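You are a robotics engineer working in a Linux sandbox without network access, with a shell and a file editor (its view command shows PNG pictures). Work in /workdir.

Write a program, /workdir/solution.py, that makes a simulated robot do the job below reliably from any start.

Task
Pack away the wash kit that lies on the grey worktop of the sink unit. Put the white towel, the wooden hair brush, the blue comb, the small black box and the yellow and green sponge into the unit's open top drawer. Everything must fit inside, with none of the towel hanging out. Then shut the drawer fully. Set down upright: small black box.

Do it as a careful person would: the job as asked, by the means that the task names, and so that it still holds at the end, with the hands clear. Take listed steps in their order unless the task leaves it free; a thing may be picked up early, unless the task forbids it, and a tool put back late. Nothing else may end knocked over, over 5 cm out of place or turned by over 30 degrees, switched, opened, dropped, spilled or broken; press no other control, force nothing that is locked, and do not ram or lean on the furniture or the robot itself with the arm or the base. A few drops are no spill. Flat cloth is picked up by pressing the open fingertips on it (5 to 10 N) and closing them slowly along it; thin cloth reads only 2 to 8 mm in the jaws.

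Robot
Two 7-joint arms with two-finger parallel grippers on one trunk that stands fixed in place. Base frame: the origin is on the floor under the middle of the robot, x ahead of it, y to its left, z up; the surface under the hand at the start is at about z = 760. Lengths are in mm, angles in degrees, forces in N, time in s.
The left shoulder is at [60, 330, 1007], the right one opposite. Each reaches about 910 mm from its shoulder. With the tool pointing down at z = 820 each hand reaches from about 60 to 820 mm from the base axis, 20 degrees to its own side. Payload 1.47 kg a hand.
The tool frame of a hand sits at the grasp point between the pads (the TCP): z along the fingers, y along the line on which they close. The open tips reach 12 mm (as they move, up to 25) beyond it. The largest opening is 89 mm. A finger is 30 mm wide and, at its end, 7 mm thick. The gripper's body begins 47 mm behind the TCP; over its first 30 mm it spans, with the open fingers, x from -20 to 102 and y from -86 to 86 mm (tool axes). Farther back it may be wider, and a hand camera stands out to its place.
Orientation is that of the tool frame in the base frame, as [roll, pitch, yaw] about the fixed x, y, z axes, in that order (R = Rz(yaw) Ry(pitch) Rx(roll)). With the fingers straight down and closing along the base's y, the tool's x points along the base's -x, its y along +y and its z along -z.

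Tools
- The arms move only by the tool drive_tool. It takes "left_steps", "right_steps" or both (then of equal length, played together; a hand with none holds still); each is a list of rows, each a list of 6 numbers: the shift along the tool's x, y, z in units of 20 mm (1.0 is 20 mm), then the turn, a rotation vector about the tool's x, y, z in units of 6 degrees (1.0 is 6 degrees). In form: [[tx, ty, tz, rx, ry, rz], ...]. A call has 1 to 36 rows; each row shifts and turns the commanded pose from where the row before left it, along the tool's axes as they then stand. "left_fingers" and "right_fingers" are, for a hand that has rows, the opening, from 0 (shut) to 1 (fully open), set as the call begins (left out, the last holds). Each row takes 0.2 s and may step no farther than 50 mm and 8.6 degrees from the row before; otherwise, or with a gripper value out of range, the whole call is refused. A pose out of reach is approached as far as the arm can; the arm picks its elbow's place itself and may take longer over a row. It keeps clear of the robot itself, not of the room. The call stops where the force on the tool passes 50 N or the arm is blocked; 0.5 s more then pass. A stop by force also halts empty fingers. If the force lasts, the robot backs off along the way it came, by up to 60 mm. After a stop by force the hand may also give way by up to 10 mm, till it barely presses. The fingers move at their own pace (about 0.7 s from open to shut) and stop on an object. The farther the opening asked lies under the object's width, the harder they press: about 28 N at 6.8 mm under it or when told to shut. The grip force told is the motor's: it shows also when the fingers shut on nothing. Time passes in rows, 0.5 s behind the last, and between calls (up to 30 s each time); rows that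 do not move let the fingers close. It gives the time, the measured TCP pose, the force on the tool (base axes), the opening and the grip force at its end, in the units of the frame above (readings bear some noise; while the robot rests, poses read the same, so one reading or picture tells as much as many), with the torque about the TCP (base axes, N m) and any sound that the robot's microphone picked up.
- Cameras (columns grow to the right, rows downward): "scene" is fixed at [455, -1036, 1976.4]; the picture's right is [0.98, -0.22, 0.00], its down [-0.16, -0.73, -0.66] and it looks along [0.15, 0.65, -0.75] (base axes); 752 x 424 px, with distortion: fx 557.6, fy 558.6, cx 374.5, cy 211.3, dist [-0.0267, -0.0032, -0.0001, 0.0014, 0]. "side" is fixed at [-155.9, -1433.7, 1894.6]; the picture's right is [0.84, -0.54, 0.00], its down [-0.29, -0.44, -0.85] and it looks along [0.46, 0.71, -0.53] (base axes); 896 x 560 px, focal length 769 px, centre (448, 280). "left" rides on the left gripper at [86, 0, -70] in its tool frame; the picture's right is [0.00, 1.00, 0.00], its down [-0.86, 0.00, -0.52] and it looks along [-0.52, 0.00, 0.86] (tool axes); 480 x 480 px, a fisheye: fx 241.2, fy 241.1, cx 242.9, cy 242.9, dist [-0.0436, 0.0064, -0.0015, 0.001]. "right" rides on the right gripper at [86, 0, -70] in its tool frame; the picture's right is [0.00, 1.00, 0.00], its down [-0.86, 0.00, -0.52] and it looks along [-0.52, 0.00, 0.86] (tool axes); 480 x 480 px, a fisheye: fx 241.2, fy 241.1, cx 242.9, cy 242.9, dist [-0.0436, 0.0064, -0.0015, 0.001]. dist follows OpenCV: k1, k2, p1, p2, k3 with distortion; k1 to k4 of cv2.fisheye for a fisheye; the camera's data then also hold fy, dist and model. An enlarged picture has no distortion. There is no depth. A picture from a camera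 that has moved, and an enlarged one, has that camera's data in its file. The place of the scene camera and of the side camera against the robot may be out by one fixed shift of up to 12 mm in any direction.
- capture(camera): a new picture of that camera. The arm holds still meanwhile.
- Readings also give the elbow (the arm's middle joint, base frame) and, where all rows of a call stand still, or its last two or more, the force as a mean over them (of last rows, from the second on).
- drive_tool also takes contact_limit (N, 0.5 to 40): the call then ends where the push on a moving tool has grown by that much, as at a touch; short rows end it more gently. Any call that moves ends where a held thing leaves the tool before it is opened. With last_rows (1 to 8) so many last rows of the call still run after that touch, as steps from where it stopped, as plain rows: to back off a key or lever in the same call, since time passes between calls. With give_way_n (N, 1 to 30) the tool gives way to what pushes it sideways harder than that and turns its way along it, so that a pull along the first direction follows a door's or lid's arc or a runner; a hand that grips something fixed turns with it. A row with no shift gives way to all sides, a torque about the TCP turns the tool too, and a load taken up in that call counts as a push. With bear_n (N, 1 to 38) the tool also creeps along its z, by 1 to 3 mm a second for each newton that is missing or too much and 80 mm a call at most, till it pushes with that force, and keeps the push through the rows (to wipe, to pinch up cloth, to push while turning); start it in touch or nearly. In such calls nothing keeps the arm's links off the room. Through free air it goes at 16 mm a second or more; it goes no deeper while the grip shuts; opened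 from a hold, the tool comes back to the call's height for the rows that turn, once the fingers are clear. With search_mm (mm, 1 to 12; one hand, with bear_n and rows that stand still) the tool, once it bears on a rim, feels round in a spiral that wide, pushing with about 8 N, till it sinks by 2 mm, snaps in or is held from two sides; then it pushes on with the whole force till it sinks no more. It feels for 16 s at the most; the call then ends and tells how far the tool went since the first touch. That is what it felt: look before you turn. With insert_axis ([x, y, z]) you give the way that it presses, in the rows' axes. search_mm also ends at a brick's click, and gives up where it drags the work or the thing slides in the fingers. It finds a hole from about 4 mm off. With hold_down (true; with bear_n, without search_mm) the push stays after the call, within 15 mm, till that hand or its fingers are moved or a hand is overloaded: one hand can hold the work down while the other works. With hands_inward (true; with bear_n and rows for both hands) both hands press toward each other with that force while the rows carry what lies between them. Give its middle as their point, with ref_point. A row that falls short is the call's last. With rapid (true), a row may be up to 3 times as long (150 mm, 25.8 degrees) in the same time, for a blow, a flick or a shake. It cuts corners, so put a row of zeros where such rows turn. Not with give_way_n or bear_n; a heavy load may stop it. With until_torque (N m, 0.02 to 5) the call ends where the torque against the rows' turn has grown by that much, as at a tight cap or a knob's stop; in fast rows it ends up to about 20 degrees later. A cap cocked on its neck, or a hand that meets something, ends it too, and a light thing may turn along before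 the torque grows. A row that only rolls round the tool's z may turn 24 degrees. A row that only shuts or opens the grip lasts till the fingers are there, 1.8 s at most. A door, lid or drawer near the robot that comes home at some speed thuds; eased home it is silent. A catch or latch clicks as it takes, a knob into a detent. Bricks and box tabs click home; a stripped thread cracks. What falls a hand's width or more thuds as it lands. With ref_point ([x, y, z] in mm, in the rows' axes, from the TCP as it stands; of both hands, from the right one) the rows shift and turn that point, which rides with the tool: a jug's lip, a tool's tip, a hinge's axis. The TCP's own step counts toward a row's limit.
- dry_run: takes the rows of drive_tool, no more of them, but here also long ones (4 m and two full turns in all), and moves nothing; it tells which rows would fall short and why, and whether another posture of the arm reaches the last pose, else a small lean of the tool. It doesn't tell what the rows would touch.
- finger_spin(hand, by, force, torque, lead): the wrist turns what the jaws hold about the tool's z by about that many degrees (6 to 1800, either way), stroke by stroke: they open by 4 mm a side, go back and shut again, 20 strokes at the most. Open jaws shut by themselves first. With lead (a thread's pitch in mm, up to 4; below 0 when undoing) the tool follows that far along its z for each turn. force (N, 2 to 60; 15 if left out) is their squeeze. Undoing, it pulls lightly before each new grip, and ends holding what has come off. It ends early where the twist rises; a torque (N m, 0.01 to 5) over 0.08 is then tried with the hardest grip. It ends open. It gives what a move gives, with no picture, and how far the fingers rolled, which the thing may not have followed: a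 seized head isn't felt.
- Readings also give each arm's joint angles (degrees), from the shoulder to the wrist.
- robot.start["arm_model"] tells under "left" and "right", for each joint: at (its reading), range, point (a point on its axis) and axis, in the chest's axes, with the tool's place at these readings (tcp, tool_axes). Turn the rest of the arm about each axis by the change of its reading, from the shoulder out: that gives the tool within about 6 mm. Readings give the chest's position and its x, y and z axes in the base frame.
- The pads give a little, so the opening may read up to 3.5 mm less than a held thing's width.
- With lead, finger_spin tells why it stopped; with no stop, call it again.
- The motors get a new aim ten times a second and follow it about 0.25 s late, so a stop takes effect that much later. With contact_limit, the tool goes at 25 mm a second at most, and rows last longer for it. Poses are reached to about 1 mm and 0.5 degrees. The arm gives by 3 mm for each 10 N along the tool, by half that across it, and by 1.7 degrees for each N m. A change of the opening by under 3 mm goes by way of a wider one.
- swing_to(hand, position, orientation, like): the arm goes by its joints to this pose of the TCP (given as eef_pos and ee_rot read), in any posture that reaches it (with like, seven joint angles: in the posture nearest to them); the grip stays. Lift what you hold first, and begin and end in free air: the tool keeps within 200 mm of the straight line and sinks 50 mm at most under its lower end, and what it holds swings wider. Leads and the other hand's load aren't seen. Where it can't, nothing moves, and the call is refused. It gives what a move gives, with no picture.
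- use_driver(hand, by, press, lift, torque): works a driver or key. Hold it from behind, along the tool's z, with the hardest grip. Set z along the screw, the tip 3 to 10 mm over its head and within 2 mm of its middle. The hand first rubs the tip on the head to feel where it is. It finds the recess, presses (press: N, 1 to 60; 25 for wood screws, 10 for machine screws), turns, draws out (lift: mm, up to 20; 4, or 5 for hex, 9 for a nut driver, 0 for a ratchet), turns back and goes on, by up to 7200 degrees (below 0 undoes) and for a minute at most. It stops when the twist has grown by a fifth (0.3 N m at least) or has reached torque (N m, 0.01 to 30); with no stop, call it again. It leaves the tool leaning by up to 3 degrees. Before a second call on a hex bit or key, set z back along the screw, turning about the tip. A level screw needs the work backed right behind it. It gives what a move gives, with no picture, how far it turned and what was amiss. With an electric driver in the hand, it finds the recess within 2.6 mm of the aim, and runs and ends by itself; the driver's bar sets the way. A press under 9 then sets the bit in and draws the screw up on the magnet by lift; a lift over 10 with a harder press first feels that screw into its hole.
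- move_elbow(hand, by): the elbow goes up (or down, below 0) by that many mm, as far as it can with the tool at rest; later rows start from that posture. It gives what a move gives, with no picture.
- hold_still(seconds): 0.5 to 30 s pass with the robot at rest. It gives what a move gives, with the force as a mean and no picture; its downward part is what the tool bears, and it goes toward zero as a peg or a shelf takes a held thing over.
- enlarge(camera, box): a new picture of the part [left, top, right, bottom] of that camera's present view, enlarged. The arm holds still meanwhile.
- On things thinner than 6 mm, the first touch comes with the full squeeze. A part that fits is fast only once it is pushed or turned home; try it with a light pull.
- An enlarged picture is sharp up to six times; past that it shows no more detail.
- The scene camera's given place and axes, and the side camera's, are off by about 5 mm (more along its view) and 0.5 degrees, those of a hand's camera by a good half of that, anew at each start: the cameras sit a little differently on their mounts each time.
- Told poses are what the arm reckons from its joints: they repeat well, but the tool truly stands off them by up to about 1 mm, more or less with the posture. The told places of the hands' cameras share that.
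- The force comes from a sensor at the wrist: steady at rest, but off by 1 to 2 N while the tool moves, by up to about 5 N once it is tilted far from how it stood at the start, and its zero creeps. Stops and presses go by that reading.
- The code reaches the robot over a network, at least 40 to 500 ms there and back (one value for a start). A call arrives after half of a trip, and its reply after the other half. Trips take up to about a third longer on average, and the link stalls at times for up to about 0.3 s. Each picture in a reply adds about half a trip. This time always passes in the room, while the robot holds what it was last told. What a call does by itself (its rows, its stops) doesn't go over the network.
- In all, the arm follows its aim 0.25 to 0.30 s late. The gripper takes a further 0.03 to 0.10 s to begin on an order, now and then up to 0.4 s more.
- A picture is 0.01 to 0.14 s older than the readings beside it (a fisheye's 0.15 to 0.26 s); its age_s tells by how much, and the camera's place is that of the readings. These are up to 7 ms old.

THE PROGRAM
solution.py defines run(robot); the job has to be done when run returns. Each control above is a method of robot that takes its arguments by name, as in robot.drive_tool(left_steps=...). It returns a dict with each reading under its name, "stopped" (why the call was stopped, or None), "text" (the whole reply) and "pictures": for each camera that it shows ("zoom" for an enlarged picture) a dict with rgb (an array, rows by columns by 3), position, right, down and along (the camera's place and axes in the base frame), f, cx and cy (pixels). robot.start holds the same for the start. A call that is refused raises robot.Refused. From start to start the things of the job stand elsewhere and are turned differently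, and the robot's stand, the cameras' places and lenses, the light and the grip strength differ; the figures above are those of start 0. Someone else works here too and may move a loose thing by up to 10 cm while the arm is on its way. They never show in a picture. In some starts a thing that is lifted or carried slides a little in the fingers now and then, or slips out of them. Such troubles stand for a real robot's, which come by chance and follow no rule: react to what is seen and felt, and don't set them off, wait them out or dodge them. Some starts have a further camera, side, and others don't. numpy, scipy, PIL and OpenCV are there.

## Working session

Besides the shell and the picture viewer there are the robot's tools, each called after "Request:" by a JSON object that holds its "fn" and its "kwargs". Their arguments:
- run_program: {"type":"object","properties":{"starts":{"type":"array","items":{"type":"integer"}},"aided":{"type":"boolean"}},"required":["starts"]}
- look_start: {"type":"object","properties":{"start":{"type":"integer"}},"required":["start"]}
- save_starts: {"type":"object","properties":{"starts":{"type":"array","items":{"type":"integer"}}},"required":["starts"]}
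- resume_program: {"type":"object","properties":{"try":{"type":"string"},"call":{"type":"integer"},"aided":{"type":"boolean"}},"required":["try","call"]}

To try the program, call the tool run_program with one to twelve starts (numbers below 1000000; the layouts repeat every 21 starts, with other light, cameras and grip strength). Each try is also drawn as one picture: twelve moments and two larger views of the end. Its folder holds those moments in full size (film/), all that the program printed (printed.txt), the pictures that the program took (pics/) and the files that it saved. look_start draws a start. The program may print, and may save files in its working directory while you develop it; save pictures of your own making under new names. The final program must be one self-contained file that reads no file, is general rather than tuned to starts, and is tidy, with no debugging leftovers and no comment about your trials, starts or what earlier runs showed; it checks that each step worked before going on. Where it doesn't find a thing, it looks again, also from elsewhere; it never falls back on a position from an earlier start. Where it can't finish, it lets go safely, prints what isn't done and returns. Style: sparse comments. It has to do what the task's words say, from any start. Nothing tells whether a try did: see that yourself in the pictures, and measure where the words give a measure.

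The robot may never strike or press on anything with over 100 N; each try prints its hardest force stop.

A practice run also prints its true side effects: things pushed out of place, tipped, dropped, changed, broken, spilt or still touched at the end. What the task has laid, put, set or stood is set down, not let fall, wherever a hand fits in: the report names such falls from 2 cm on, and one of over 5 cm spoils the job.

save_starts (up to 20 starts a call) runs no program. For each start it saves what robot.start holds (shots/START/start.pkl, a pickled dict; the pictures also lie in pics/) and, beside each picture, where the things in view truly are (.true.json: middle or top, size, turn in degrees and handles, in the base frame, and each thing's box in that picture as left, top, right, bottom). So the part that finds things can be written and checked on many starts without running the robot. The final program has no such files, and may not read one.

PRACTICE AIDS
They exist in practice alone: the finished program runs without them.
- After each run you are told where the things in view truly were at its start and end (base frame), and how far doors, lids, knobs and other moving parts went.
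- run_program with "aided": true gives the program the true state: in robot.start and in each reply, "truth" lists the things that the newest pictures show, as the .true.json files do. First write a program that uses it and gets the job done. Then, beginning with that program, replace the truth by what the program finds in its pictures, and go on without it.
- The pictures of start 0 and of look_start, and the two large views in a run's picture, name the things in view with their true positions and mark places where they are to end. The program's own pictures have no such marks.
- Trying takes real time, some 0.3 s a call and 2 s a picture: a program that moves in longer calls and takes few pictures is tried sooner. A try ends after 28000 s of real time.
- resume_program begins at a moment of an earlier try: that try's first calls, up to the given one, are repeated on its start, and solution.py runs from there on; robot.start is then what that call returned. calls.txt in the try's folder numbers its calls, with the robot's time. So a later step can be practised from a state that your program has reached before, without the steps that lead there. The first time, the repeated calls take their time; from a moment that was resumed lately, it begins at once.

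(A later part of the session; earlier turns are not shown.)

```bash
cd /workdir; cat src/70_job.py
```

```text
NAMES = {"towel": "the towel", "brush": "the hair brush", "comb": "the comb", "box": "the black box", "sponge": "the sponge"}
DRAWER_ZOOM = [110, 110, 370, 370]


def repeats(places, thing):
    return sum(np.linalg.norm(place - thing.place) < 8 for place in places)


class Job:
    def __init__(self, robot):
        self.arms = Arms(robot)
        self.plan = Planner(self.arms)
        self.hand, self.load = None, None
        self.packed, self.fallen, self.touched, self.shut = set(), set(), False, False
        self.towel, self.empty_drawer, self.label_sought = np.zeros((0, 2)), None, None

    def use(self, hand):
        if self.hand not in (None, hand):
            self.park(self.hand)
        self.hand = hand
        self.arms.tidy_posture(hand)

    def reach(self, hand, pose, width=OPEN, then=()):
        """Bring the empty hand to the pose, provided that the arm can go on from there through `then`."""
        self.use(hand)
        there = np.abs(self.arms.aim[hand] - pose).max() < 0.5 and abs(self.arms.width(hand) - width) < 3
        route = [pose] if there else self.plan.route(hand, pose, width)
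        log("reach", hand, pose, route and len(route), self.arms.reading[hand + "_joint angles"])  #dbg
        if not route or len(then) and not self.arms.feasible(hand, [*route, *then]):
            log("not feasible", hand, pose, bool(route))  #dbg
            return False
        if not there:
            self.arms.go(hand, route, width=width)
        return True

    def park(self, hand):
        route = self.plan.route(hand, self.plan.park(hand), self.arms.width(hand))
        log("park", hand, route and len(route))  #dbg
        if not route:
            raise Trouble(f"no way to draw back the {hand} arm")
        self.arms.go(hand, route)

    def look_from(self, target, distance, turn=0.0, zoom=None):
        for hand in self.plan.hands:
            for pose in itertools.islice(self.plan.viewpoints(hand, np.array(target, float), distance, turn), 4):
                if self.reach(hand, pose):
                    return self.arms.picture(hand, zoom)
        raise Trouble("no place to look from")

    def scene(self, view, drawer_play=80):
        view = view.placed(self.arms.unit)
        if view.hand:
            self.set_pull(drawer_pull(view, self.arms.unit, drawer_play))
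        return Colours(view, self.arms.unit)

    def set_pull(self, pull):
        shift = np.array([self.arms.unit.pull - pull, 0])
        self.arms.unit = replace(self.arms.unit, pull=pull)
        self.plan.heap = self.plan.heap + shift
        for name, thing in self.plan.things.items():
            self.plan.things[name] = replace(thing, place=thing.place + shift * thing.in_drawer)

    def note(self, scene):
        """Update what is known of the things from this picture; gives those that it shows."""
        things, seen = self.plan.things, {}
        for name in SIZES:
            thing, old = scene.find(name, things), things.get(name)
            shift = np.linalg.norm(thing.place - old.place) if thing and old else 0
            if thing and thing.error < (4.8 if shift < 160 else 3):
                seen[name] = thing
                if not old or thing.error < old.error + 0.5 or shift > 6 * thing.error:
                    things[name] = thing
        log_seen(self, seen)  #dbg
        return seen

    def find_unit(self):
        robot = self.arms.robot
        views = [View(picture, name if name in SHOULDER else None) for name, picture in robot.start["pictures"].items()]
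        for _ in range(3):
            fits = [fit_unit([view for view in views if view.hand], guess) for guess in unit_guesses(views)]
            unit, agree, share = max(fits, key=lambda fit: fit[1])
            log("unit", [unit.x, unit.y, unit.yaw, unit.pull], agree, share * 100)  #dbg
            if share > 0.55 and agree > 80:
                self.arms.set_unit(unit)
                return views
            for hand, way in (("left", -1), ("right", 1)):
                self.arms.drive(hand, [[0, 0, 0, 0, 0, way]] * 8 + [[0] * 6] * 2)
                views.append(self.arms.picture(hand))
        raise Trouble("the sink unit was not found")

    def survey(self):
        views = self.find_unit()
        self.park(self.plan.hands[1])
        views.append(self.look_from(self.drawer_middle(), 390))
        empty_drawer = self.arms.picture(self.hand, DRAWER_ZOOM)
        views += [self.look_from((220, 200, TOP), 380, 25), self.look_from((280, -60, TOP), 380, -25)]
        near = [view for view in views if view.hand]
        fits = [fit_unit(near, self.arms.unit.shifted(by), (8, 5, 4)) for by in range(-24, 25, 8)]
        unit, agree, share = max(fits, key=lambda fit: fit[1])
        log("unit", [unit.x, unit.y, unit.yaw, unit.pull], agree, share * 100, unit.mounts[self.hand] * 10)  #dbg
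        self.arms.set_unit(unit)
        self.empty_drawer, *scenes = [self.scene(view, drawer_play=0) for view in [empty_drawer, *views]]
        self.plan.jug = find_jug(scenes)
        log("jug", self.plan.jug)  #dbg
        for scene in scenes[-3:]:
            self.note(scene)
        self.towel = towel_on_worktop(scenes[-1])
        for name in SIZES:
            if name not in self.plan.things:
                self.search(name)

    def drawer_middle(self):
        return (INNER_FRONT - self.arms.unit.pull) / 2, 0, FLOOR + 20

    def search(self, name):
        """Look for a thing from one place after another."""
        u, _, z = self.drawer_middle()
        spots = [((180, 120, TOP), 360, 0), ((u, 0, z), 330, 0), ((300, 220, TOP), 280, -25), ((280, -60, TOP), 300, 25),
                 ((90, 250, TOP), 260, 25), ((90, -60, TOP), 260, -25), ((u, -130, z), 280, 0), ((u - 60, 130, z), 280, 0)]
        for spot in spots:
            if name in self.note(self.scene(self.look_from(*spot))):
                return self.plan.things[name]
        return None

    def zoom_on(self, hand, view, thing, half):
        middle = thing.world(np.array([0, 0, thing.size[2] / 2]))
        col, row = view.placed(self.arms.unit).project(middle).clip(half, np.array(view.size) - half - 1).astype(int).tolist()
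        return self.arms.picture(hand, [col - half, row - half, col + half, row + half])

    def close_look(self, hand, thing):
        """The thing as the hand's camera sees it from where it is, or None."""
        self.plan.things[thing.name] = thing
        view = self.arms.picture(hand)
        seen = self.note(self.scene(view)).get(thing.name)
        if thing.name == "box":
            zoom = self.note(self.scene(self.zoom_on(hand, view, seen or thing, 80))).get("box")
            seen = next((fit for fit in (zoom, seen) if fit and fit.error < 3.5), None)
        self.plan.things[thing.name] = seen
        if not seen:
            del self.plan.things[thing.name]
        return seen

    def check_box(self, box):
        """After a fall, find out from the words on its side where the box's top points."""
        plan, hand = self.plan, self.hand
        if plan.box_up is not None and (abs(plan.box_up[2]) > 0.5) != box.stands:
            plan.box_up = None
        if plan.box_up is not None or self.label_sought is not None and np.linalg.norm(self.label_sought - box.place) < 6:
            return
        self.label_sought, normal = box.place, box_axis(box, 0)
        for side in (1, -1) if abs(normal[2]) < 0.5 else ():
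            poses = itertools.islice(plan.label_views(hand, box, side * normal), 4)
            if plan.box_up is None and any(self.reach(hand, pose) for pose in poses):
                view = self.zoom_on(hand, self.arms.picture(hand), box, 48)
                plan.box_up = read_label(view.placed(self.arms.unit), box, side)
        log("box up", plan.box_up)  #dbg

    def settled(self, thing):
        if thing and thing.name == "box":
            self.check_box(thing)
        return bool(thing) and self.plan.stowed(thing)

    def lower(self, hand, pose, beyond, limit):
        """Go straight down to the pose and a little beyond, until something is touched; gives the height over the pose."""
        stopped = None
        if self.arms.aim[hand][2] > pose[2] + 14:
            stopped = self.arms.move(hand, [raised(pose, 12)], step=5, contact_limit=limit)
        if not stopped:
            stopped = self.arms.move(hand, [raised(pose, -beyond)], step=2.5, contact_limit=limit)
        log("lower", self.arms.aim[hand][2] - pose[2], self.arms.force(hand), self.arms.width(hand), (stopped or "")[:70])  #dbg
        return self.arms.aim[hand][2] - pose[2], bool(stopped)

    def back_off(self, hand, move):
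        self.arms.fingers(hand, move.opening)
        self.arms.go(hand, [move.hover])

    def approach(self, move):
        """Bring the open fingers down round the thing; false if they meet something on the way."""
        hand, near = move.hand, move.grasp + (move.hover - move.grasp) * 0.14
        self.touched = True
        self.arms.go(hand, [move.hover], width=move.opening)
        if self.arms.move(hand, [near], step=5, contact_limit=4):
            log("approach stopped", self.arms.aim[hand] - move.grasp, self.arms.force(hand))  #dbg
            return False
        return True

    def pinch(self, move):
        hand = move.hand
        if not self.approach(move) and self.arms.aim[hand][2] > move.grasp[2] + 70:
            return False
        self.arms.picture(hand)  #dbg
        self.lower(hand, np.r_[self.arms.aim[hand][:2], move.grasp[2:]], 10, 3)
        self.arms.fingers(hand, move.opening, 3, bear_n=7)
        for width in (49, 36, 22, 9, 0):
            self.arms.fingers(hand, width, 2, bear_n=7)
        self.arms.fingers(hand, 0, 2)
        log("pinched", self.arms.measured(hand), self.arms.width(hand) * 10, self.arms.force(hand))  #dbg
        return 1.2 < self.arms.width(hand) < 24

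    def carry_towel(self, move):
        hand = move.hand
        self.arms.aim[hand] = self.arms.measured(hand)
        stopped = self.arms.move(hand, move.path[:3], step=22)
        if not stopped and self.arms.width(hand) > 1.2:
            self.arms.fingers(hand, None, 4)
            stopped = self.arms.move(hand, move.path[3:], step=18)
        log("towel carried", self.arms.measured(hand), self.arms.width(hand) * 10, self.arms.force(hand), stopped)  #dbg
        self.arms.fingers(hand, 44)
        if self.arms.aim[hand][2] < TOP:
            self.arms.go(hand, [move.path[3], raised(move.path[3], 70)], step=25)

    def move_towel(self, points, base):
        hand = self.plan.hands[0]
        for move in itertools.islice(self.plan.pinches(hand, points, base), 8):
            if self.reach(hand, move.hover, move.opening, [move.grasp, *move.path]):
                break
        else:
            raise Trouble("the towel is out of reach")
        log("pinch", move.grasp, move.path[1])  #dbg
        if base == TOP:
            seen = towel_on_worktop(self.scene(self.arms.picture(hand)), strict=0)
            pads = in_space(move.grasp, np.array([[-8, y * move.opening / 2, 20] for y in (-1, 1)]))[0, :, :2]
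            if not len(seen) or min(cv2.pointPolygonTest(cv2.convexHull(np.float32(seen)), tuple(pad), True) for pad in pads) < -6:
                log("towel not under the hand", len(seen) * 9 / 1000)  #dbg
                return
        if self.pinch(move):
            self.carry_towel(move)
        else:
            self.back_off(hand, move)

    def look_into_drawer(self):
        """The drawer from above, and whether anything lies over its rim."""
        scene = self.scene(self.look_from(self.drawer_middle(), 390, zoom=DRAWER_ZOOM))
        self.plan.heap, over = towel_in_drawer(scene, self.empty_drawer)
        log("heap", len(self.plan.heap) * 9 / 1000, len(self.plan.heap) and [self.plan.heap.min(0), self.plan.heap.max(0)], over)  #dbg
        return scene, over

    def tuck_towel(self):
        """Push the towel to the drawer's rear, stroke by stroke, to leave bare floor for the rest."""
        hand, count = self.hand, np.inf
        for _ in range(3):
            ahead = self.plan.heap[self.plan.heap[:, 0] < -90]
            if not 30 < len(ahead) < 0.7 * count:
                return
            count = len(ahead)
            way = self.plan.tuck(hand, (ahead[:, 0].min() - 15, np.average(ahead[:, 1], weights=-80 - ahead[:, 0])), 56)
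            if not way or not self.reach(hand, way[0], 56, [*way[1][::2], way[2]]):
                return
            _, steps, back = way
            self.arms.go(hand, [raised(steps[0], 70)])
            if self.lower(hand, steps[0], 0, 4)[0] < 10:
                stopped = self.arms.move(hand, steps[[2, 4, 6]], step=10)
                log("tucked", self.arms.measured(hand), self.arms.force(hand), stopped)  #dbg
                self.arms.go(hand, [back])
            self.arms.go(hand, [raised(self.arms.aim[hand], 120)])
            self.look_into_drawer()

    def pack_towel(self):
        for attempt in range(7):
            if len(self.towel):
                self.move_towel(self.towel, TOP)
            middle = self.towel.mean(0) if len(self.towel) else (200, 100 * (-1) ** attempt)
            self.towel = towel_on_worktop(self.scene(self.look_from((*np.multiply(middle, 0.8), TOP), 400)))
            log("towel left", len(self.towel) * 9 / 1000)  #dbg
            if len(self.towel):
                continue
            over_rim = self.look_into_drawer()[1]
            if len(self.plan.heap) and over_rim:
                self.move_towel(self.plan.heap, FLOOR)
            elif len(self.plan.heap):
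                self.tuck_towel()
                return True
        return False

    def grip(self, move, thing, check):
        """Close on the thing; false if it isn't there or isn't held as planned."""
        hand, arms, leeway = move.hand, self.arms, 20 if thing.in_drawer else 4
        if not self.approach(move) and arms.aim[hand][2] > move.grasp[2] + leeway:
            return False
        if thing.name == "comb" and not move.depth:
            height, touched = self.lower(hand, raised(move.grasp, -3), 6, 3)
            if not touched or height > leeway:
                return False
            arms.go(hand, [raised(arms.aim[hand], tip_drop(move.width, move.grasp[4]) - tip_drop(move.opening, move.grasp[4]))])
        elif arms.move(hand, [move.grasp], step=4, contact_limit=4) and arms.aim[hand][2] > move.grasp[2] + leeway - 4:
            return False
        if check and not self.scene(arms.picture(hand)).confirms(thing):
            log("not confirmed")  #dbg
            return False
        arms.fingers(hand, move.width - 22 if thing.name == "sponge" else 0)
        log("grip", thing.name, arms.measured(hand) - move.grasp, arms.width(hand), arms.reading[hand + "_gripper_force"], arms.force(hand))  #dbg
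        return self.holds(move, thing)

    def holds(self, move, thing):
        width, force = self.arms.width(move.hand), self.arms.reading[move.hand + "_gripper_force"]
        least = 10 if thing.name == "brush" else move.width - 7
        return force > 2 and (thing.name == "sponge" or least < width < move.width + 14)

    def set_down(self, move, thing):
        """Carry the thing to its goal and let go once it rests there; false if it was lost or found no rest."""
        hand, arms, goal = move.hand, self.arms, move.path[-1]
        self.load, box_up = move, self.plan.box_up
        if thing.name == "box":
            self.plan.box_up = self.label_sought = None
        stopped = arms.move(hand, move.path[:1], step=12) or arms.move(hand, move.path[1:-1], step=25)
        log("carried", arms.measured(hand), arms.width(hand), arms.reading[hand + "_gripper_force"], arms.force(hand), stopped)  #dbg
        log_held(self, move, thing)  #dbg
        height = np.inf
        for limit in (5, 12):
            if self.holds(move, thing) and height > 12:
                if np.abs(arms.aim[hand] - goal)[:2].max() > 15:
                    raise Trouble(f"{NAMES[thing.name]} did not get to its place")
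                height = self.lower(hand, goal, 8, limit)[0]
        rested = self.holds(move, thing) and height < 20
        if rested and thing.name == "box" and box_up is not None:
            self.plan.box_up = tool_axes(goal) @ (box_up @ tool_axes(move.grasp))
        self.release()
        return rested

    def release(self):
        hand, arms, width = self.load.hand, self.arms, min(self.load.width + RELEASE, OPEN)
        self.load = None
        arms.fingers(hand, width)
        arms.go(hand, [self.plan.withdrawn(hand, arms.aim[hand], width)], step=20)

    def let_go(self):
        """After trouble: put down whatever is held, back where it was taken, and lift the hand."""
        arms, move = self.arms, self.load
        try:
            if move:
                way = [move.grasp, *move.path]
                passed = np.argmin([np.linalg.norm(pose[:3] - arms.aim[move.hand][:3]) for pose in way])
                arms.move(move.hand, way[max(passed, 1):0:-1], step=20)
                self.lower(move.hand, move.grasp, 8, 5)
                self.release()
            elif self.hand and arms.aim[self.hand][2] < TOP + 60:
                arms.go(self.hand, [self.plan.withdrawn(self.hand, arms.aim[self.hand], arms.width(self.hand))], step=20)
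        except (Trouble, arms.robot.Refused) as trouble:
            print("Could not draw back:", trouble)

    def get_ready(self, thing, may_shift, skip=0):
        """Hover over the thing for the best move that the arm can carry through."""
        moves = self.plan.moves(thing, may_shift)
        passed = list(itertools.islice(moves, skip))
        for move in itertools.chain(itertools.islice(moves, 8), passed):
            if self.reach(move.hand, move.hover, move.opening, [move.grasp, *move.path]):
                return move
        log("no move", thing.name)  #dbg
        return None

    def pack(self, name):
        """Bring the thing into the drawer; one that has slipped is picked up again and set down, where the hand fits in."""
        plan, shifts, doubted, failed, unseen = self.plan, 0, False, [], []
        for _ in range(14):
            thing = plan.things.get(name) or self.search(name)
            move = thing and self.get_ready(thing, shifts < 3)
            if not move:
                if not thing or doubted:
                    break
                doubted = True
                del plan.things[name]
                continue
            seen = self.close_look(move.hand, thing)
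            if not seen and repeats(unseen, thing):
                seen = plan.things[name] = thing  # glare can hide it from straight above
            elif not seen:
                unseen.append(thing.place)
            if self.settled(seen) and name not in self.fallen:
                return True
            if not seen or np.linalg.norm(seen.place - thing.place) > 30:
                continue
            move = self.get_ready(seen, shifts < 3, 2 * max(repeats(failed, seen) - 1, 0))
            if not move:
                break
            log("move", name, move.grasp, move.opening, move.path[0][2] - move.grasp[2], move.path[-1], len(move.path))  #dbg
            if not self.grip(move, seen, check=not repeats(failed, seen)):
                failed.append(seen.place)
                self.back_off(move.hand, move)
                continue
            self.fallen.add(name)
            if self.set_down(move, seen):
                self.fallen.discard(name)
                shifts += not move.goal.in_drawer and move.goal.size == seen.size
            if self.settled(self.close_look(move.hand, move.goal)) and name not in self.fallen:
                return True
        return self.settled(plan.things.get(name))

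    def push_drawer(self):
        """One stroke on the drawer's front; true once it has met its stop."""
        arms, pull = self.arms, self.arms.unit.pull
        arms.fingers(self.hand, 0)
        options = ((hand, pose, stroke) for hand in self.plan.hands for pose, stroke in self.plan.pushes(hand)[:12])
        for hand, pose, stroke in options:
            before, end = pose - [30, 0, 0, 0, 0, 0], pose + [stroke, 0, 0, 0, 0, 0]
            if self.reach(hand, before, 0, [end]):
                break
        else:
            raise Trouble("no way to push the drawer")
        log("push", hand, pose, stroke, arms.reading[hand + "_joint angles"])  #dbg
        home = pose[0] + pull
        stopped = arms.move(hand, [np.r_[min(end[0], home - 15), end[1:]]], step=5, contact_limit=28)
        log("pushed", arms.measured(hand), arms.force(hand), stopped)  #dbg
        if not stopped and end[0] > home:
            stopped = arms.move(hand, [end + [16, 0, 0, 0, 0, 0]], step=2, contact_limit=14)
        clicked = "click" in arms.reading["text"]
        self.set_pull(float(np.clip(home - arms.measured(hand)[0], 0, pull)))
        log("pushed", arms.unit.pull * 10, arms.force(hand), stopped and stopped[:40], clicked)  #dbg
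        arms.go(hand, [np.r_[max(before[0], arms.aim[hand][0] - 110), before[1:]]], step=20)
        return bool(stopped or clicked) and arms.unit.pull < (12 if clicked else 5)

    def shut_drawer(self):
        self.plan.things.clear()
        for _ in range(5):
            shut = self.attempt(self.push_drawer)
            if shut:
                return True
            if shut is None and self.arms.unit.pull > 100:
                self.scene(self.look_from(self.drawer_middle(), 390), drawer_play=300)
        return False

    def inspect(self):
        """Take off the list whatever no longer lies in the drawer as it should."""
        scene, over_rim = self.look_into_drawer()
        seen, self.touched = self.note(scene), False
        if over_rim:
            self.packed.discard("towel")
        for name in [name for name in SIZES if name in self.packed]:
            thing = seen.get(name) or self.search(name)
            if thing and not self.plan.stowed(thing):
                self.packed.discard(name)

    def attempt(self, step, *arguments):
        try:
            return step(*arguments)
        except (Trouble, self.arms.robot.Refused) as trouble:
            print("Trouble:", trouble)
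            self.let_go()
            return None

    def work(self):
        self.survey()
        for _ in range(3):
            for name in NAMES:
                if name not in self.packed and (self.attempt(self.pack_towel) if name == "towel" else self.attempt(self.pack, name)):
                    self.packed.add(name)
            if self.touched:
                self.inspect()
            if len(self.packed) == len(NAMES):
                self.shut = self.shut_drawer()
                return


def run(robot):
    job = Job(robot)
    log_start(job)  #dbg
    job.attempt(job.work)
    missing = [f"{words} is not packed" for name, words in NAMES.items() if name not in job.packed]
    missing += [] if job.shut else ["the drawer is not shut"]
    print("Not done: " + "; ".join(missing) if missing else "The wash kit is packed and the drawer is shut.")
```

```bash
cd /workdir; cat src/45_cloth.py; cat src/60_plan.py
```

```text
def largest_part(mask):
    labels, count = ndimage.label(mask)
    return labels == 1 + np.argmax(np.bincount(labels.ravel())[1:]) if count else mask


def towel_on_worktop(scene, strict=0.72, cell=3.0):
    """Points of the worktop that the towel covers: a patch that is bright once soft shadows and sheen are taken out."""
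    view = scene.view
    grid = plane_grid(np.arange(8, TOP_BACK - 25, cell), np.arange(TOP_RIGHT + 5, SINK_RIM[1] - 5, cell), TOP + 3)
    pixels = view.project(grid)
    shown = view.shows(pixels)
    if shown.mean() < 0.1:
        return np.zeros((0, 2))
    nearest = ndimage.distance_transform_edt(~shown, return_distances=False, return_indices=True)
    light = ndimage.median_filter(view.sample(scene.bright, pixels)[tuple(nearest)], 5)
    slopes = [np.diff(light, axis=k, append=np.take(light, [-1], k)) for k in (0, 1)]
    steep = np.hypot(*[ndimage.gaussian_filter(s, 1.0) for s in slopes])
    sharp = ndimage.binary_dilation(steep > 0.025)
    source = sum(np.diff(s * sharp, axis=k, prepend=0) for k, s in enumerate(slopes))
    waves = [2 * np.cos(np.pi * np.arange(n) / n) - 2 for n in light.shape]
    albedo = fft.idctn(fft.dctn(source) / (waves[0][:, None] + waves[1] - 1e-5))
    albedo -= np.percentile(albedo[shown], 30)
    bright = ndimage.binary_opening(shown & (albedo > 0.15) & (view.sample(scene.tint, pixels) < 0.15), iterations=2)
    if not bright.any():
        return np.zeros((0, 2))
    bright = ndimage.binary_closing(bright & (albedo > strict * np.percentile(albedo[bright], 60)), iterations=2)
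    patch = largest_part(ndimage.binary_opening(ndimage.binary_fill_holes(bright), iterations=3))
    border = patch & ndimage.binary_dilation(~patch) & ndimage.binary_erosion(shown, iterations=3)
    edged = ndimage.binary_dilation(steep > 0.03, iterations=2)
    log("towel patch", patch.sum() * 9 / 1000, border.any() and edged[border].mean() * 100)  #dbg
    real = patch.sum() * cell ** 2 > 2500 and border.any() and edged[border].mean() > 0.62
    return grid[patch & real][:, :2]


def towel_in_drawer(scene, empty, cell=3.0):
    """Points of the drawer's floor that the towel covers, and whether it lies over the rim.

    The towel is warmer in tint and rougher than the empty drawer was.
    """
    unit = scene.unit
    front = INNER_FRONT - unit.pull
    layers = [(s.view, s.unit.pull, ndimage.gaussian_filter(s.red - s.blue, 2.0), np.log(s.grain(0.7, 1.6, 11) + 0.001),
               ndimage.gaussian_filter(s.bright, 1.5)) for s in (scene, empty)]

    def change(points):
        values, shown = [], True
        for view, pull, *maps in layers:
            pixels = view.project(points + [unit.pull - pull, 0, 0])
            shown = shown & view.shows(pixels) & ~hidden(view.origin, points, unit.worktop() + unit.drawer())
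            values.append(np.array([view.sample(layer, pixels) for layer in maps]))
        return *(values[0] - values[1]), shown

    grid = plane_grid(np.arange(front + 4, 60, cell), np.arange(-WALL_IN + 4, WALL_IN - 3, cell), FLOOR + 2)
    warmer, rougher, _, shown = change(grid)
    if shown.mean() < 0.2:
        raise Trouble("the drawer is hidden")
    cast = np.percentile(warmer[shown], 25)
    patch = ndimage.binary_opening(shown & ((warmer - cast) / 0.03 + rougher.clip(0, 1) / 1.5 > 0.75), iterations=2)
    patch = largest_part(ndimage.binary_fill_holes(patch))
    if patch.sum() * cell ** 2 < 600:
        return np.zeros((0, 2)), False
    heap = grid[patch][:, :2]
    wall, us, vs = (WALL_IN + WALL_OUT) / 2, np.arange(front, -12, cell), np.arange(-WALL_IN, WALL_IN, cell)
    rims = [plane_grid(us, [side * wall], WALL_TOP + 2).reshape(-1, 3) for side in (-1, 1)]
    rims.append(plane_grid([(PANEL_OUT + PANEL_IN) / 2 - unit.pull], vs, PANEL_TOP + 2).reshape(-1, 3))
    over = False
    for rim in rims:
        warmer, _, lighter, shown = change(rim)
        near = cKDTree(heap).query(rim[:, :2])[0] < 55
        over |= ndimage.binary_opening(near & shown & ((warmer - cast > 0.02) | (lighter < -0.45)), np.ones(4)).any()
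        log("rim", np.percentile((warmer - cast)[shown], [10, 50, 90, 100]) * 1000 if shown.any() else None, shown.any() and lighter[shown].min() * 100, near.sum())  #dbg
    return heap, over


SLOTS = {"brush": (-200, -50), "box": (-200, 100), "comb": (-112, -52), "sponge": (-112, 94)}
TOWEL, PINCH_OPENING, RELEASE, SKIM = (332.0, 175.0), 62.0, 13.0, 12.0


def tip_drop(width, tilt):
    """How far the fingertips' lowest corner lies under the TCP."""
    return tip_reach(width) * np.cos(np.radians(tilt)) + 15 * np.abs(np.sin(np.radians(tilt)))


def column(place, radius, low, high):
    return (*place[:2], (low + high) / 2, radius, radius, (high - low) / 2, 0, radius)


def holds(thing, flip):
    """Ways to take a thing: turn of the hand, offset along the jaws, width in the jaws, tips' height, cost."""
    length, width, tall = thing.size
    if flip:
        return [(turn, 4 * np.sign(flip) * np.cos(np.radians(turn)), width, 3, 0) for turn in (0, 180)]
    if thing.name == "box":
        return [(turn, shift, length if turn % 180 else width, height, 2 * abs(shift) + height)
                for turn in (0, 90, 180, 270) for shift in (0, -8, 8) for height in (6, 14)]
    options = {"brush": [(-10, width, 8, 0), (12, width, 8, 10), (-72, HANDLE_WIDTH, 8, 14), (-100, HANDLE_WIDTH, 8, 40)],
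               "comb": [(shift, width, 0, abs(shift) ** 2 / 90) for shift in (0, -25, 25, -50, 50)],
               "sponge": [(shift, width, tall - 27, abs(shift) / 2) for shift in (0, -20, 20)]}[thing.name]
    if thing.name == "comb" and thing.overhangs:
        along, across = heading(thing.yaw)
        options.append((-(thing.place[0] + 24 + 40 * abs(across)) / along, width, -14, -100))
    return [(turn, *option) for turn in (0, 180) for option in options]


@dataclass
class Move:
    """How a hand comes from `hover` to `grasp`, and carries the thing, `held` square in its jaws, along `path` to `goal`."""
    hand: str
    hover: np.ndarray
    grasp: np.ndarray
    opening: float
    width: float
    depth: float = 0.0
    held: Thing = None
    path: list = None
    goal: Thing = None


class Planner:
    """What is known of the room, and moves that keep clear of it."""

    def __init__(self, arms):
        self.arms, self.things = arms, {}
        self.jug, self.heap, self.box_up = None, np.zeros((0, 2)), np.array([0.0, 0.0, 1.0])

    def toppled(self, thing):
        return thing.name == "box" and (not thing.stands or self.box_up is not None and self.box_up[2] < -0.5)

    def stowed(self, thing):
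        return thing.in_drawer and not self.toppled(thing)

    @property
    def hands(self):
        return sorted(SHOULDER, key=lambda hand: np.linalg.norm(self.arms.shoulder(hand)[:2] - (100, 50)))

    def surfaces(self):
        unit = self.arms.unit
        return [block(*unit.worktop()[0]), block((PANEL_IN - unit.pull, -WALL_OUT, 730), (INNER_BACK - unit.pull, WALL_OUT, FLOOR))]

    def jug_blocks(self):
        if self.jug is None:
            return []
        u, v = self.jug
        return [column(self.jug, (JUG_FOOT + JUG_RIM) / 2 + 5, TOP, TOP + JUG_HEIGHT / 2),
                column((u + 3, v), JUG_RIM + 8, TOP + JUG_HEIGHT / 2, TOP + JUG_HEIGHT + 4),
                block((u - JUG_HANDLE - 5, v - 17, TOP + 20), (u, v + 17, TOP + JUG_HEIGHT))]

    def obstacles(self, skip=()):
        unit = self.arms.unit
        blocks = [block(*part) for part in unit.drawer()]
        blocks += [block((TOP_BACK, -900, 0), (900, TOP_LEFT, 2500)), block((0, PANEL_HALF + 40, 0), (TOP_BACK, TOP_LEFT, TOP_UNDER)),
                   block((300, 500, TOP), (TOP_BACK, 780, 1300)), column(unit.point((0, 0, 0)), 45, 0, 2000)]
        blocks += [column(self.arms.shoulder(hand), 75, 0, 1070) for hand in SHOULDER]
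        return blocks + self.jug_blocks() + [part for thing in self.things.values() if thing.name not in skip for part in thing.blocks()]

    def finger_gap(self, poses, width, blocks):
        fingers = hand_spheres(round(width))[0]
        return (gaps(in_space(poses, fingers), blocks) - fingers[:, 3]).min(1)

    def body_gap(self, hand, poses, width, blocks):
        rest = hand_spheres(round(width))[1]
        forearm, radius = self.arms.forearm(hand, poses)
        points = np.concatenate([in_space(poses, rest), forearm], 1)
        return (gaps(points, blocks) - np.r_[rest[:, 3], [radius] * forearm.shape[1]]).min(1)

    def gap(self, hand, poses, width, blocks):
        return np.minimum(self.finger_gap(poses, width, blocks), self.body_gap(hand, poses, width, blocks))

    def free(self, hand, waypoints, width, margin=14.0):
        """Whether the empty hand can follow the waypoints while it takes this opening; their ends may lie nearer to things."""
        poses = along(waypoints)
        if not self.arms.reaches(hand, poses[1:], 4).all():
            return False
        ramp = 4.0 * np.arange(len(poses)) - 1
        for opening in (width, self.arms.width(hand)):
            gap = self.gap(hand, poses, opening, self.obstacles() + self.surfaces())
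            least = np.clip(min(gap[0], gap[-1]) - 1, 5, margin)
            if np.any(gap < np.minimum(gap[0] + ramp, gap[-1] + ramp[::-1]).clip(None, least)):
                return False
        return True

    def route(self, hand, goal, width):
        """Waypoints for the empty hand to the goal, or None."""
        start, shoulder = self.arms.aim[hand], self.arms.shoulder(hand)

        def level(pose, z):
            return raised(pose, max(z - pose[2], 0))

        def drawn_in(pose):
            way = pose[:2] - shoulder[:2]
            place = shoulder[:2] + way * np.clip(np.linalg.norm(way), 400, 540) / np.linalg.norm(way)
            return np.r_[place, np.clip(pose[2], 1090, 1200), pose[3], np.clip(pose[4], 0, 20), 0]

        options = [[]]
        for z in (max(start[2], goal[2]), 1010, 1090):
            options += [[level(start, z)], [level(goal, z)], [level(start, z), level(goal, z)]]
        middle = drawn_in((start + goal) / 2)
        for via in ([drawn_in(start)], [drawn_in(goal)], [drawn_in(start), drawn_in(goal)], [drawn_in(start), middle, drawn_in(goal)]):
            options += [via, [level(start, 990), *via], [*via, level(goal, 990)], [level(start, 990), *via, level(goal, 990)]]
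        for via in options:
            if self.free(hand, [start, *via, goal], width) and self.arms.feasible(hand, [*via, goal]):
                return [*via, goal]
        return None

    def park(self, hand):
        place = self.arms.unit.point(np.add(SHOULDER[hand], (250, np.sign(SHOULDER[hand][1]) * 230, 170)))
        return np.r_[place, self.arms.azimuth(hand, place), 0, 0]

    def viewpoints(self, hand, target, distance, turn=0.0):
        """Poses from which the hand's camera looks at the target, the best first."""
        blocks = self.obstacles() + self.surfaces()
        for lean, off in itertools.product((0, 10, -10, 20, -20, 30, 40), (turn, turn / 2, 0)):
            yaw = self.arms.azimuth(hand, target) + off
            pose = np.r_[target, yaw, CAMERA_LEAN + lean, 0]
            pose[:3] -= distance * np.r_[np.sin(np.radians(lean)) * heading(yaw), -np.cos(np.radians(lean))]
            pose[:3] -= tool_axes(pose) @ CAMERA_PLACE
            if self.arms.reaches(hand, pose, -5)[0] and self.gap(hand, pose, OPEN, blocks)[0] > 25:
                yield pose

    def label_views(self, hand, box, normal):
        """Poses from which the hand's camera sees the side of the box that has this normal, the best first."""
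        blocks = self.obstacles() + self.surfaces()
        foot = box.world(np.array([0, 0, 6])) + 19 * normal
        for slope, distance, off, tilt in itertools.product((1.3, 1.9, 2.8), (220, 290), (0, -40, 40), (CAMERA_LEAN, 10, 50)):
            way = (normal + [0, 0, slope]) / np.hypot(1, slope)
            pose = np.r_[foot + distance * way, self.arms.azimuth(hand, foot) + off, tilt, 0]
            pose[:3] -= tool_axes(pose) @ CAMERA_PLACE
            _, down, ahead = CAMERA_AXES @ (-way @ tool_axes(pose))
            in_sight = ahead > 0.72 and down < 0.35 and gaps(foot + np.outer(np.arange(0, 200, 6), way), blocks).min() > 0
            if in_sight and self.arms.reaches(hand, pose, -5)[0] and self.gap(hand, pose, OPEN, blocks)[0] > 20:
                yield pose

    @staticmethod
    def hovers(poses, back=55.0, up=45.0):
        hovers = np.array(poses, float)
        hovers[..., :3] += [0, 0, up] - back * tool_axes(poses)[..., 2]
        return hovers

    def lifted(self, hand, pose, by):
        """The pose raised, and drawn toward the shoulder as far as the arm's reach asks."""
        inward = -heading(self.arms.azimuth(hand, pose))
        options = raised(pose, by) + np.outer([0, 10, 20, 35], np.r_[inward, 0, 0, 0, 0])
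        return options[np.argmax(self.arms.reaches(hand, options))]

    def withdrawn(self, hand, pose, width):
        """Where the open hand goes after letting go: up if it can, else back from the worktop's edge."""
        by, blocks = 100 if pose[2] < TOP + 60 else 30, self.surfaces()[:1]
        options = [self.lifted(hand, pose - [back, 0, 0, 0, 0, 0], by * share) for share in (1, 0.5) for back in (0, 40, 80)]
        return max(options, key=lambda end: min(self.gap(hand, np.linspace(pose, end, 6)[1:], width, blocks).min(), 5))

    def grasps(self, hand, thing, skews, tilts, flip):
        """Grasps that are in reach and clear of the rest, the best first."""
        rows = np.array([(*hold, skew, tilt) for hold in holds(thing, flip) for skew in skews for tilt in tilts])
        turn, shift, width, height, cost, skew, tilt = rows.T
        places = thing.world(np.c_[(shift * heading(turn % 180)).T, 0 * shift])
        poses = np.c_[places, thing.yaw + turn + skew, tilt, 0 * tilt]
        pad = [(-np.clip(t, -12, 12), 0, tip_reach(w)) if thing.name == "comb" else (0, 0, tip_reach(w) - 12)
               for t, w in zip(tilt, width)]
        poses[:, :2] -= np.einsum("nij,nj->ni", tool_axes(poses), pad)[:, :2]
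        poses[:, 2] += height + [tip_drop(w, t) for w, t in zip(width, tilt)]
        poses = self.arms.unwound(hand, poses)
        hovers = self.hovers(poses)
        cost = cost + np.abs(tilt) + 2 * np.abs(skew) + np.abs(poses[:, 3] - self.arms.azimuth(hand, poses)) / 12
        cost += np.maximum(self.arms.stretch(hand, hovers) - REACH_MAX + 15, 0) / 2
        usable = np.flatnonzero(self.arms.reaches(hand, poses) & self.arms.reaches(hand, hovers))
        others, queue = self.obstacles((thing.name,)), [(cost[k], k, None) for k in usable]
        heapq.heapify(queue)
        while queue:
            price, k, move = heapq.heappop(queue)
            if move:
                yield move
                continue
            way = np.linspace(poses[k], hovers[k], 6)
            for spare, least in ((26, 6), (15, 6), (11, 2))[:2 + thing.in_drawer]:
                opening = min(width[k] + spare + abs(skew[k]) * 0.6 + skew[k] ** 2 / 150, OPEN)
< truncated lines 278-291 >
...es((thing.name, "comb") if thing.name == "sponge" and in_drawer else (thing.name,))

    def spots(self, thing, region):
        """Free places for the thing, as rows of u, v, yaw and cost, the best first."""
        pull, yaws = self.arms.unit.pull, range(0, 360, 30)
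        if region == "drawer":
            home = np.add(SLOTS[thing.name], (350 - pull, 0))
            us, vs = home[0] + np.arange(-120, 121, 10), home[1] + np.arange(-240, 241, 10)
            us, vs = us[(us > INNER_FRONT - pull) & (us < -40)], vs[np.abs(vs) < WALL_IN]
        elif region == "edge":
            home, us, vs, yaws = np.array([28, np.clip(thing.place[1], -40, 40)]), [28], np.arange(-130, 131, 10), (0, 180)
        else:
            home, us, vs = np.array([75, 20]), np.arange(75, 300, 25), np.arange(-130, 300, 25)
        spots = np.array(list(itertools.product(us, vs, yaws, [0])), float)
        spots[:, 3] = np.linalg.norm(spots[:, :2] - home, axis=1)
        footprint = thing.footprint()
        middle = (footprint.min(0) + footprint.max(0)) / 2
        poses = np.c_[spots[:, :2], np.full(len(spots), (FLOOR if region == "drawer" else TOP) + 2), spots[:, 2], 0 * spots[:, :2]]
        points = in_space(poses, footprint - middle)
        spots[:, :2] = in_space(poses, -middle[None])[:, 0, :2]
        margin = gaps(points, self.neighbours(thing, region == "drawer")).min(1)
        if region == "drawer":
            good = (margin > 9) & (points[..., 0].max(1) < -15)
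            spots[:, 3] += 400 * (gaps(points, self.obstacles((thing.name,))) < 3).mean(1)
            if len(self.heap):
                covered = (cKDTree(self.heap).query(points[..., :2], distance_upper_bound=8)[0] < 8).mean(1)
                spots[:, 3] += covered * (2000 if thing.name == "box" else 150)
        elif region == "edge":
            good = margin > 25
        else:
            good = (margin > 35) & (points[..., 0].min(1) > 25) & (points[..., 1].min(1) > TOP_RIGHT + 25)
            good &= points[..., 1].max(1) < SINK_RIM[1] - 15
        spots = spots[good]
        return spots[np.argsort(spots[:, 3])]

    def carry(self, move, spots, base, limit, flip):
        """Fill in the way from the grasp to a spot that costs at most `limit` more than the best; `flip` tips the thing by a quarter turn."""
        hand, thing, arms = move.hand, move.held, self.arms
        size = thing.size[::-1] if flip else thing.size
        centre = (thing.world(np.array([0, 0, thing.size[2] / 2])) - move.grasp[:3]) @ tool_axes(move.grasp)
        poses = np.tile(move.grasp, (len(spots), 1))
        poses[:, 3] += spots[:, 2] - thing.yaw
        poses[:, 4] += flip
        poses[:, :3] = np.c_[spots[:, :2], np.full(len(spots), base + size[2] / 2 + move.depth)] - tool_axes(poses) @ centre
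        poses = arms.unwound(hand, poses)
        twist = np.abs(poses[:, 3] - arms.azimuth(hand, poses))
        cost = spots[:, 3] + (np.abs(wrap(poses[:, 3] - 90, 180)) if base == FLOOR else twist)
        usable = (cost < cost.min() + limit) & arms.reaches(hand, poses) & arms.reaches(hand, raised(poses, TOP + 40 - base))
        usable &= arms.wrist_bent(hand, poses, 30)
        cost += (np.abs(poses[:, 3] - move.grasp[3]) + twist) / 12
        if base == TOP:
            usable &= arms.reaches(hand, poses * [1, 1, 1, 1, 0.1, 0] + [0, 0, 100, 0, 0, 0])
        others, surfaces, opening = self.neighbours(thing, base == FLOOR), self.surfaces(), min(move.width + RELEASE, OPEN)

        def has_room(k):
            way = np.linspace(poses[k], raised(poses[k], TOP + 40 - base), 7)
            return (self.finger_gap(way[:3], opening, others).min() > 5 and self.finger_gap(way[0], move.width, surfaces)[0] > -0.5
                    and self.body_gap(hand, way, opening, others + surfaces).min() > 7)

        for k in itertools.islice(filter(has_room, sorted(np.flatnonzero(usable), key=lambda k: cost[k])[:150]), 4):
            for path in self.carry_paths(move, poses[k], base, flip):
                if self.carries(move, along(path[:-1])):
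                    return replace(move, path=path, goal=Thing(thing.name, spots[k, :2], spots[k, 2], base, size))
        return None

    def carries(self, move, poses):
        """Whether the hand and its load keep clear of everything at these poses."""
        thing = move.held
        outline = np.vstack([thing.footprint() + [0, 0, z] for z in (0, thing.size[2])])
        load = in_space(poses, (thing.world(outline) - move.grasp[:3]) @ tool_axes(move.grasp))
        blocks = self.obstacles((thing.name,)) + self.surfaces()
        low = load[load[..., 2] < FLOOR + 35]
        if len(low) and len(self.heap) and cKDTree(self.heap).query(low[:, :2])[0].min() < 8:
            return False
        if not (self.arms.reaches(move.hand, poses, 3).all() and self.arms.wrist_bent(move.hand, poses, 22).all()):
            return False
        room = np.minimum(gaps(load, blocks).min(1), self.gap(move.hand, poses, move.width, blocks) + 2)
        rising = (np.linalg.norm(poses[:, :2] - move.grasp[:2], axis=1) < 12) & thing.in_drawer
        return np.all(room > np.where(rising, np.clip(room[0] - 0.5, -4, 6), 6))

    def carry_paths(self, move, goal, base, flip):
        """Ways from the grasp to the goal: low ones first, and into or out of the drawer only over the worktop's front edge."""
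        thing = move.held
        heights = [thing.base + SKIM, FLOOR + 52] if thing.in_drawer and base == FLOOR else [] if flip else [TOP + SKIM, TOP + 42]
        backs, sideways = ((0, 50, 100), (0,)) if thing.in_drawer else ((0,), (0, -60, 60, -120, 120))
        for height, back, aside, share in itertools.product(heights + [TOP + 65], backs, sideways, (0.5, 1, 0)):
            height += move.depth
            clear = raised(move.grasp, min(FLOOR + 52, height) - thing.base)
            path = [clear, clear - [back, 0, 0, 0, 0, 0]] if thing.in_drawer else []
            start = self.lifted(move.hand, move.grasp - [back, 0, 0, 0, 0, 0], height - thing.base)
            end = raised(goal, height - base - move.depth)
            via = start + share * (end - start)
            via[:3] = (start[:3] + end[:3]) / 2
            if (base == FLOOR) != thing.in_drawer:
                outer = start if base == FLOOR else end
                via[:2] = min(outer[0], 70), np.clip(outer[1], -90, 90)
            detour = (start + via) / 2 if base == FLOOR else via
            detour[:2] += aside * heading(bearing(via - start) + 90)
            if aside and (self.arms.unit.support(detour) != TOP or detour[0] < 30):
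                continue
            path += [start, *[detour] * bool(aside), via]
            endings = [[end]]
            if base == FLOOR and height > TOP:
                above = raised(goal, 38 if len(self.things) == len(SIZES) else PANEL_TOP + 12 - FLOOR)
                endings = [[np.r_[u, end[1:]], above] for u in (-80, -115) if u > end[0] + 20] + [[end, above]]
            for ending in endings:
                way = [*path, *ending, goal]
                yield [pose for pose, last in zip(way, [move.grasp] + way) if np.abs(pose - last).max() > 1]

    def moves(self, thing, may_shift):
        """Moves into the drawer or, where that helps and is allowed, to a handier place on the worktop; the best first."""
        leaning, skews = range(-35, 76, 5), (0, -10, 10, -20, 20) + (-35, 35, -50, 50) * (thing.name == "brush")
        fetch = [("worktop", skews, leaning, np.inf, 0)] * may_shift
        if self.toppled(thing):
            stages = [("worktop", (0,), (55, 50), np.inf, -90), ("worktop", (0,), (-35, -40), np.inf, 90),
                      *[("ready to tip", skews, leaning, np.inf, 0)] * may_shift, *fetch]
        else:
            stages = [("drawer", (0,), range(-10, 21, 5), 45, 0), *fetch * (not thing.in_drawer), ("drawer", (0,), leaning, np.inf, 0)]
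            if thing.name == "comb" and may_shift and not thing.in_drawer:
                stages = stages[::2] if thing.overhangs else [("edge", skews, leaning, np.inf, 0), *fetch, *stages[::2]]
        spots = {region: self.spots(thing, region) for region in {stage[0] for stage in stages}}
        for hand, (region, skews, tilts, limit, flip) in itertools.product(self.hands, stages):
            places = spots[region]
            if region == "ready to tip":
                foot = bearing(-self.box_up) - thing.yaw if self.box_up is not None and not thing.stands else 0
                places = places[np.abs(np.abs(wrap(places[:, 2] + foot - self.arms.azimuth(hand, places))) - 52) < 24]
            elif region == "worktop" and not flip:
                gain = np.linalg.norm(thing.place - (75, 20)) - np.linalg.norm(places[:, :2] - (75, 20), axis=1)
                places = places[(gain > 30) | (np.abs(wrap(places[:, 2] - thing.yaw, 180)) > 40) | thing.in_drawer]
            for grasp in itertools.islice(self.grasps(hand, thing, skews, tilts, flip), 10 * bool(len(places))):
                if not flip or self.box_up is None or flip * heading(grasp.grasp[3]) @ self.box_up[:2] > -45:
                    if move := self.carry(grasp, places, FLOOR if region == "drawer" else TOP, limit, flip):
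                        yield move

    def pinches(self, hand, points, base):
        """Pinches of the towel that covers these points, each with its way to the drawer, the best first."""
        arms, tree = self.arms, cKDTree(points)
        rim = cv2.convexHull(np.float32(points))[:, 0]
        places = points[np.unique(np.round(points / 12), axis=0, return_index=True)[1]]
        hang = np.linalg.norm(places[:, None] - rim, axis=2).max(1)
        if len(places) * 12 ** 2 < 0.85 * np.prod(TOWEL):
            hang = np.minimum(hang + np.hypot(*TOWEL) / 2, TOWEL[0])
        k, off, tilt = np.array(list(itertools.product(range(len(places)), (0, -25, 25, -90, 90), range(0, 31, 5)))).T
        poses = np.c_[places[k], base + 4 + tip_drop(PINCH_OPENING, tilt), arms.azimuth(hand, places[k]) + off, tilt, 0 * tilt]
        poses[:, :2] -= (tool_axes(poses) @ [-8, 0, tip_reach(PINCH_OPENING)])[:, :2]
        pads = plane_grid([-24, 0, 22], np.array([-1, 0, 1]) * (PINCH_OPENING / 2 + 16), tip_reach(PINCH_OPENING)).reshape(-1, 3)
        outside = (tree.query(in_space(poses, pads)[..., :2], distance_upper_bound=4)[0] > 4).sum(1)
        hovers = self.hovers(poses)
        cost = hang[k] + 5 * tilt + np.abs(off) / 3 + 80 * outside + np.maximum(arms.stretch(hand, hovers) - REACH_MAX + 15, 0)
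        usable = np.flatnonzero(arms.reaches(hand, poses) & arms.reaches(hand, hovers) & (outside < 5))
        others = self.obstacles()
        for i in sorted(usable, key=lambda i: cost[i])[:400]:
            way = np.linspace(poses[i], hovers[i], 5)
            if min(self.gap(hand, way, width, others).min() for width in (PINCH_OPENING, 5)) > 8:
                path = self.towel_path(hand, poses[i], hang[k[i]])
                if path:
                    yield Move(hand, hovers[i], poses[i], PINCH_OPENING, 5.0, path=path)

    def towel_path(self, hand, pinch, hang):
        """Up until the towel hangs free, over the drawer, and down into its rear."""
        arms, blocks = self.arms, self.obstacles() + self.surfaces()
        height, front = TOP + hang + 55, INNER_FRONT - arms.unit.pull
        inward = -heading(arms.azimuth(hand, pinch))
        tops = [np.r_[pinch[:2] + shift * inward, height, pinch[3], tilt, 0]
                for shift in (0, 30, 60, 100) for tilt in np.arange(pinch[4], 61, 5)]
        for top in [top for top in tops if arms.reaches(hand, top, -4)[0]][:2]:
            for yaw, tilt in itertools.product((0, -20, 20), (30, 20, 10)):
                yaw = arms.unwound(hand, [0, 0, 0, yaw, 0, 0])[3]
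                low = np.array([front * 0.42, 0, FLOOR + 150, yaw, tilt, 0])
                end = np.array([front * 0.25, 0, FLOOR + 52, yaw, 35, 0])
                path = [self.lifted(hand, pinch, 50), top, raised(low, height - low[2]), low, end]
                poses = along(path)
                if arms.reaches(hand, poses, 2).all() and self.gap(hand, poses, 44, blocks).min() > 7:
                    return path
        return None

    def tuck(self, hand, place, opening):
        """A stroke of the fingertips just over the drawer's floor, from `place` to the worktop's edge."""
        blocks = self.obstacles()
        for inward, yaw, (depth, lean), tilt in itertools.product((0, 15, 30, 50), (0, -20, 20), ((-8, 50), (-45, 35)), (25, 10, 0, -15)):
            v, yaw = place[1] - np.sign(place[1]) * inward, self.arms.unwound(hand, [0, 0, 0, yaw, 0, 0])[3]
            way = np.linspace([place[0], v, 0, yaw, tilt, 0], [depth, v, 0, yaw, lean, 0], 7)
            way[:, :2] -= (tool_axes(way) @ [15, 0, tip_reach(opening)])[:, :2]
            way[:, 2] = FLOOR + 3 + tip_drop(opening, way[:, 4])
            above, back = raised(way[0], 150), raised(way[-1] - [70, 0, 0, 0, 15, 0], 60)
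            poses = along([above, *way, back])
            if self.arms.reaches(hand, poses).all() and self.gap(hand, poses, opening, blocks + self.surfaces()[:1]).min() > 6:
                return above, way, back
        return None

    def pushes(self, hand):
        """Poses with the shut fingertips on the drawer's front, and how far each can push it, the best first."""
        arms, pull = self.arms, self.arms.unit.pull
        rows = np.array(list(itertools.product((0,), (-165, -140, 0, 140, 165), (790, 825, 858), range(0, 360, 30),
                                               range(0, 76, 15), range(-75, 76, 15))), float)
        ahead = tool_axes(rows)[..., 2]
        rows = rows[(ahead[:, 0] > 0.4) & (ahead[:, 2] < -0.2) & ((rows[:, 1] != 0) | (rows[:, 2] > 830))]
        fingers = hand_spheres(0)[0]
        rows[:, 0] = PANEL_OUT - pull - (in_space(rows, fingers)[..., 0] + fingers[:, 3]).max(1)
        rows = arms.unwound(hand, rows)
        strokes = np.linspace(-30, pull + 8, 12)
        reach = np.array([arms.reaches(hand, rows + [stroke, 0, 0, 0, 0, 0], -4) for stroke in strokes]).cumprod(0).sum(0)
        twist = np.abs(rows[:, 3] - arms.azimuth(hand, rows + [pull / 2, 0, 0, 0, 0, 0]))
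        cost = twist / 3 + rows[:, 4] / 2 + np.abs(rows[:, 5]) + np.abs(rows[:, 1]) / 20
        drawer, fixed = self.obstacles()[:5], self.obstacles()[5:] + self.surfaces()[:1]
        found = []
        for k in sorted(np.flatnonzero(reach > 6), key=lambda k: cost[k]):
            if self.body_gap(hand, rows[k], 0, drawer)[0] > 10 and self.finger_gap(rows[k], 0, drawer[1:])[0] > 8:
                way = rows[k] + np.outer(strokes[:reach[k]], [1, 0, 0, 0, 0, 0])
                count = np.cumprod(self.gap(hand, way, 0, fixed) > np.interp(strokes[:reach[k]], [pull - 60, pull + 8], [30, 2])).sum()
                if count == len(strokes) or count > 6 and pull > 200:
                    found.append((cost[k] - 6 * count, rows[k], strokes[count - 1]))
        return [(pose, stroke) for _, pose, stroke in sorted(found, key=lambda entry: entry[0])]
```

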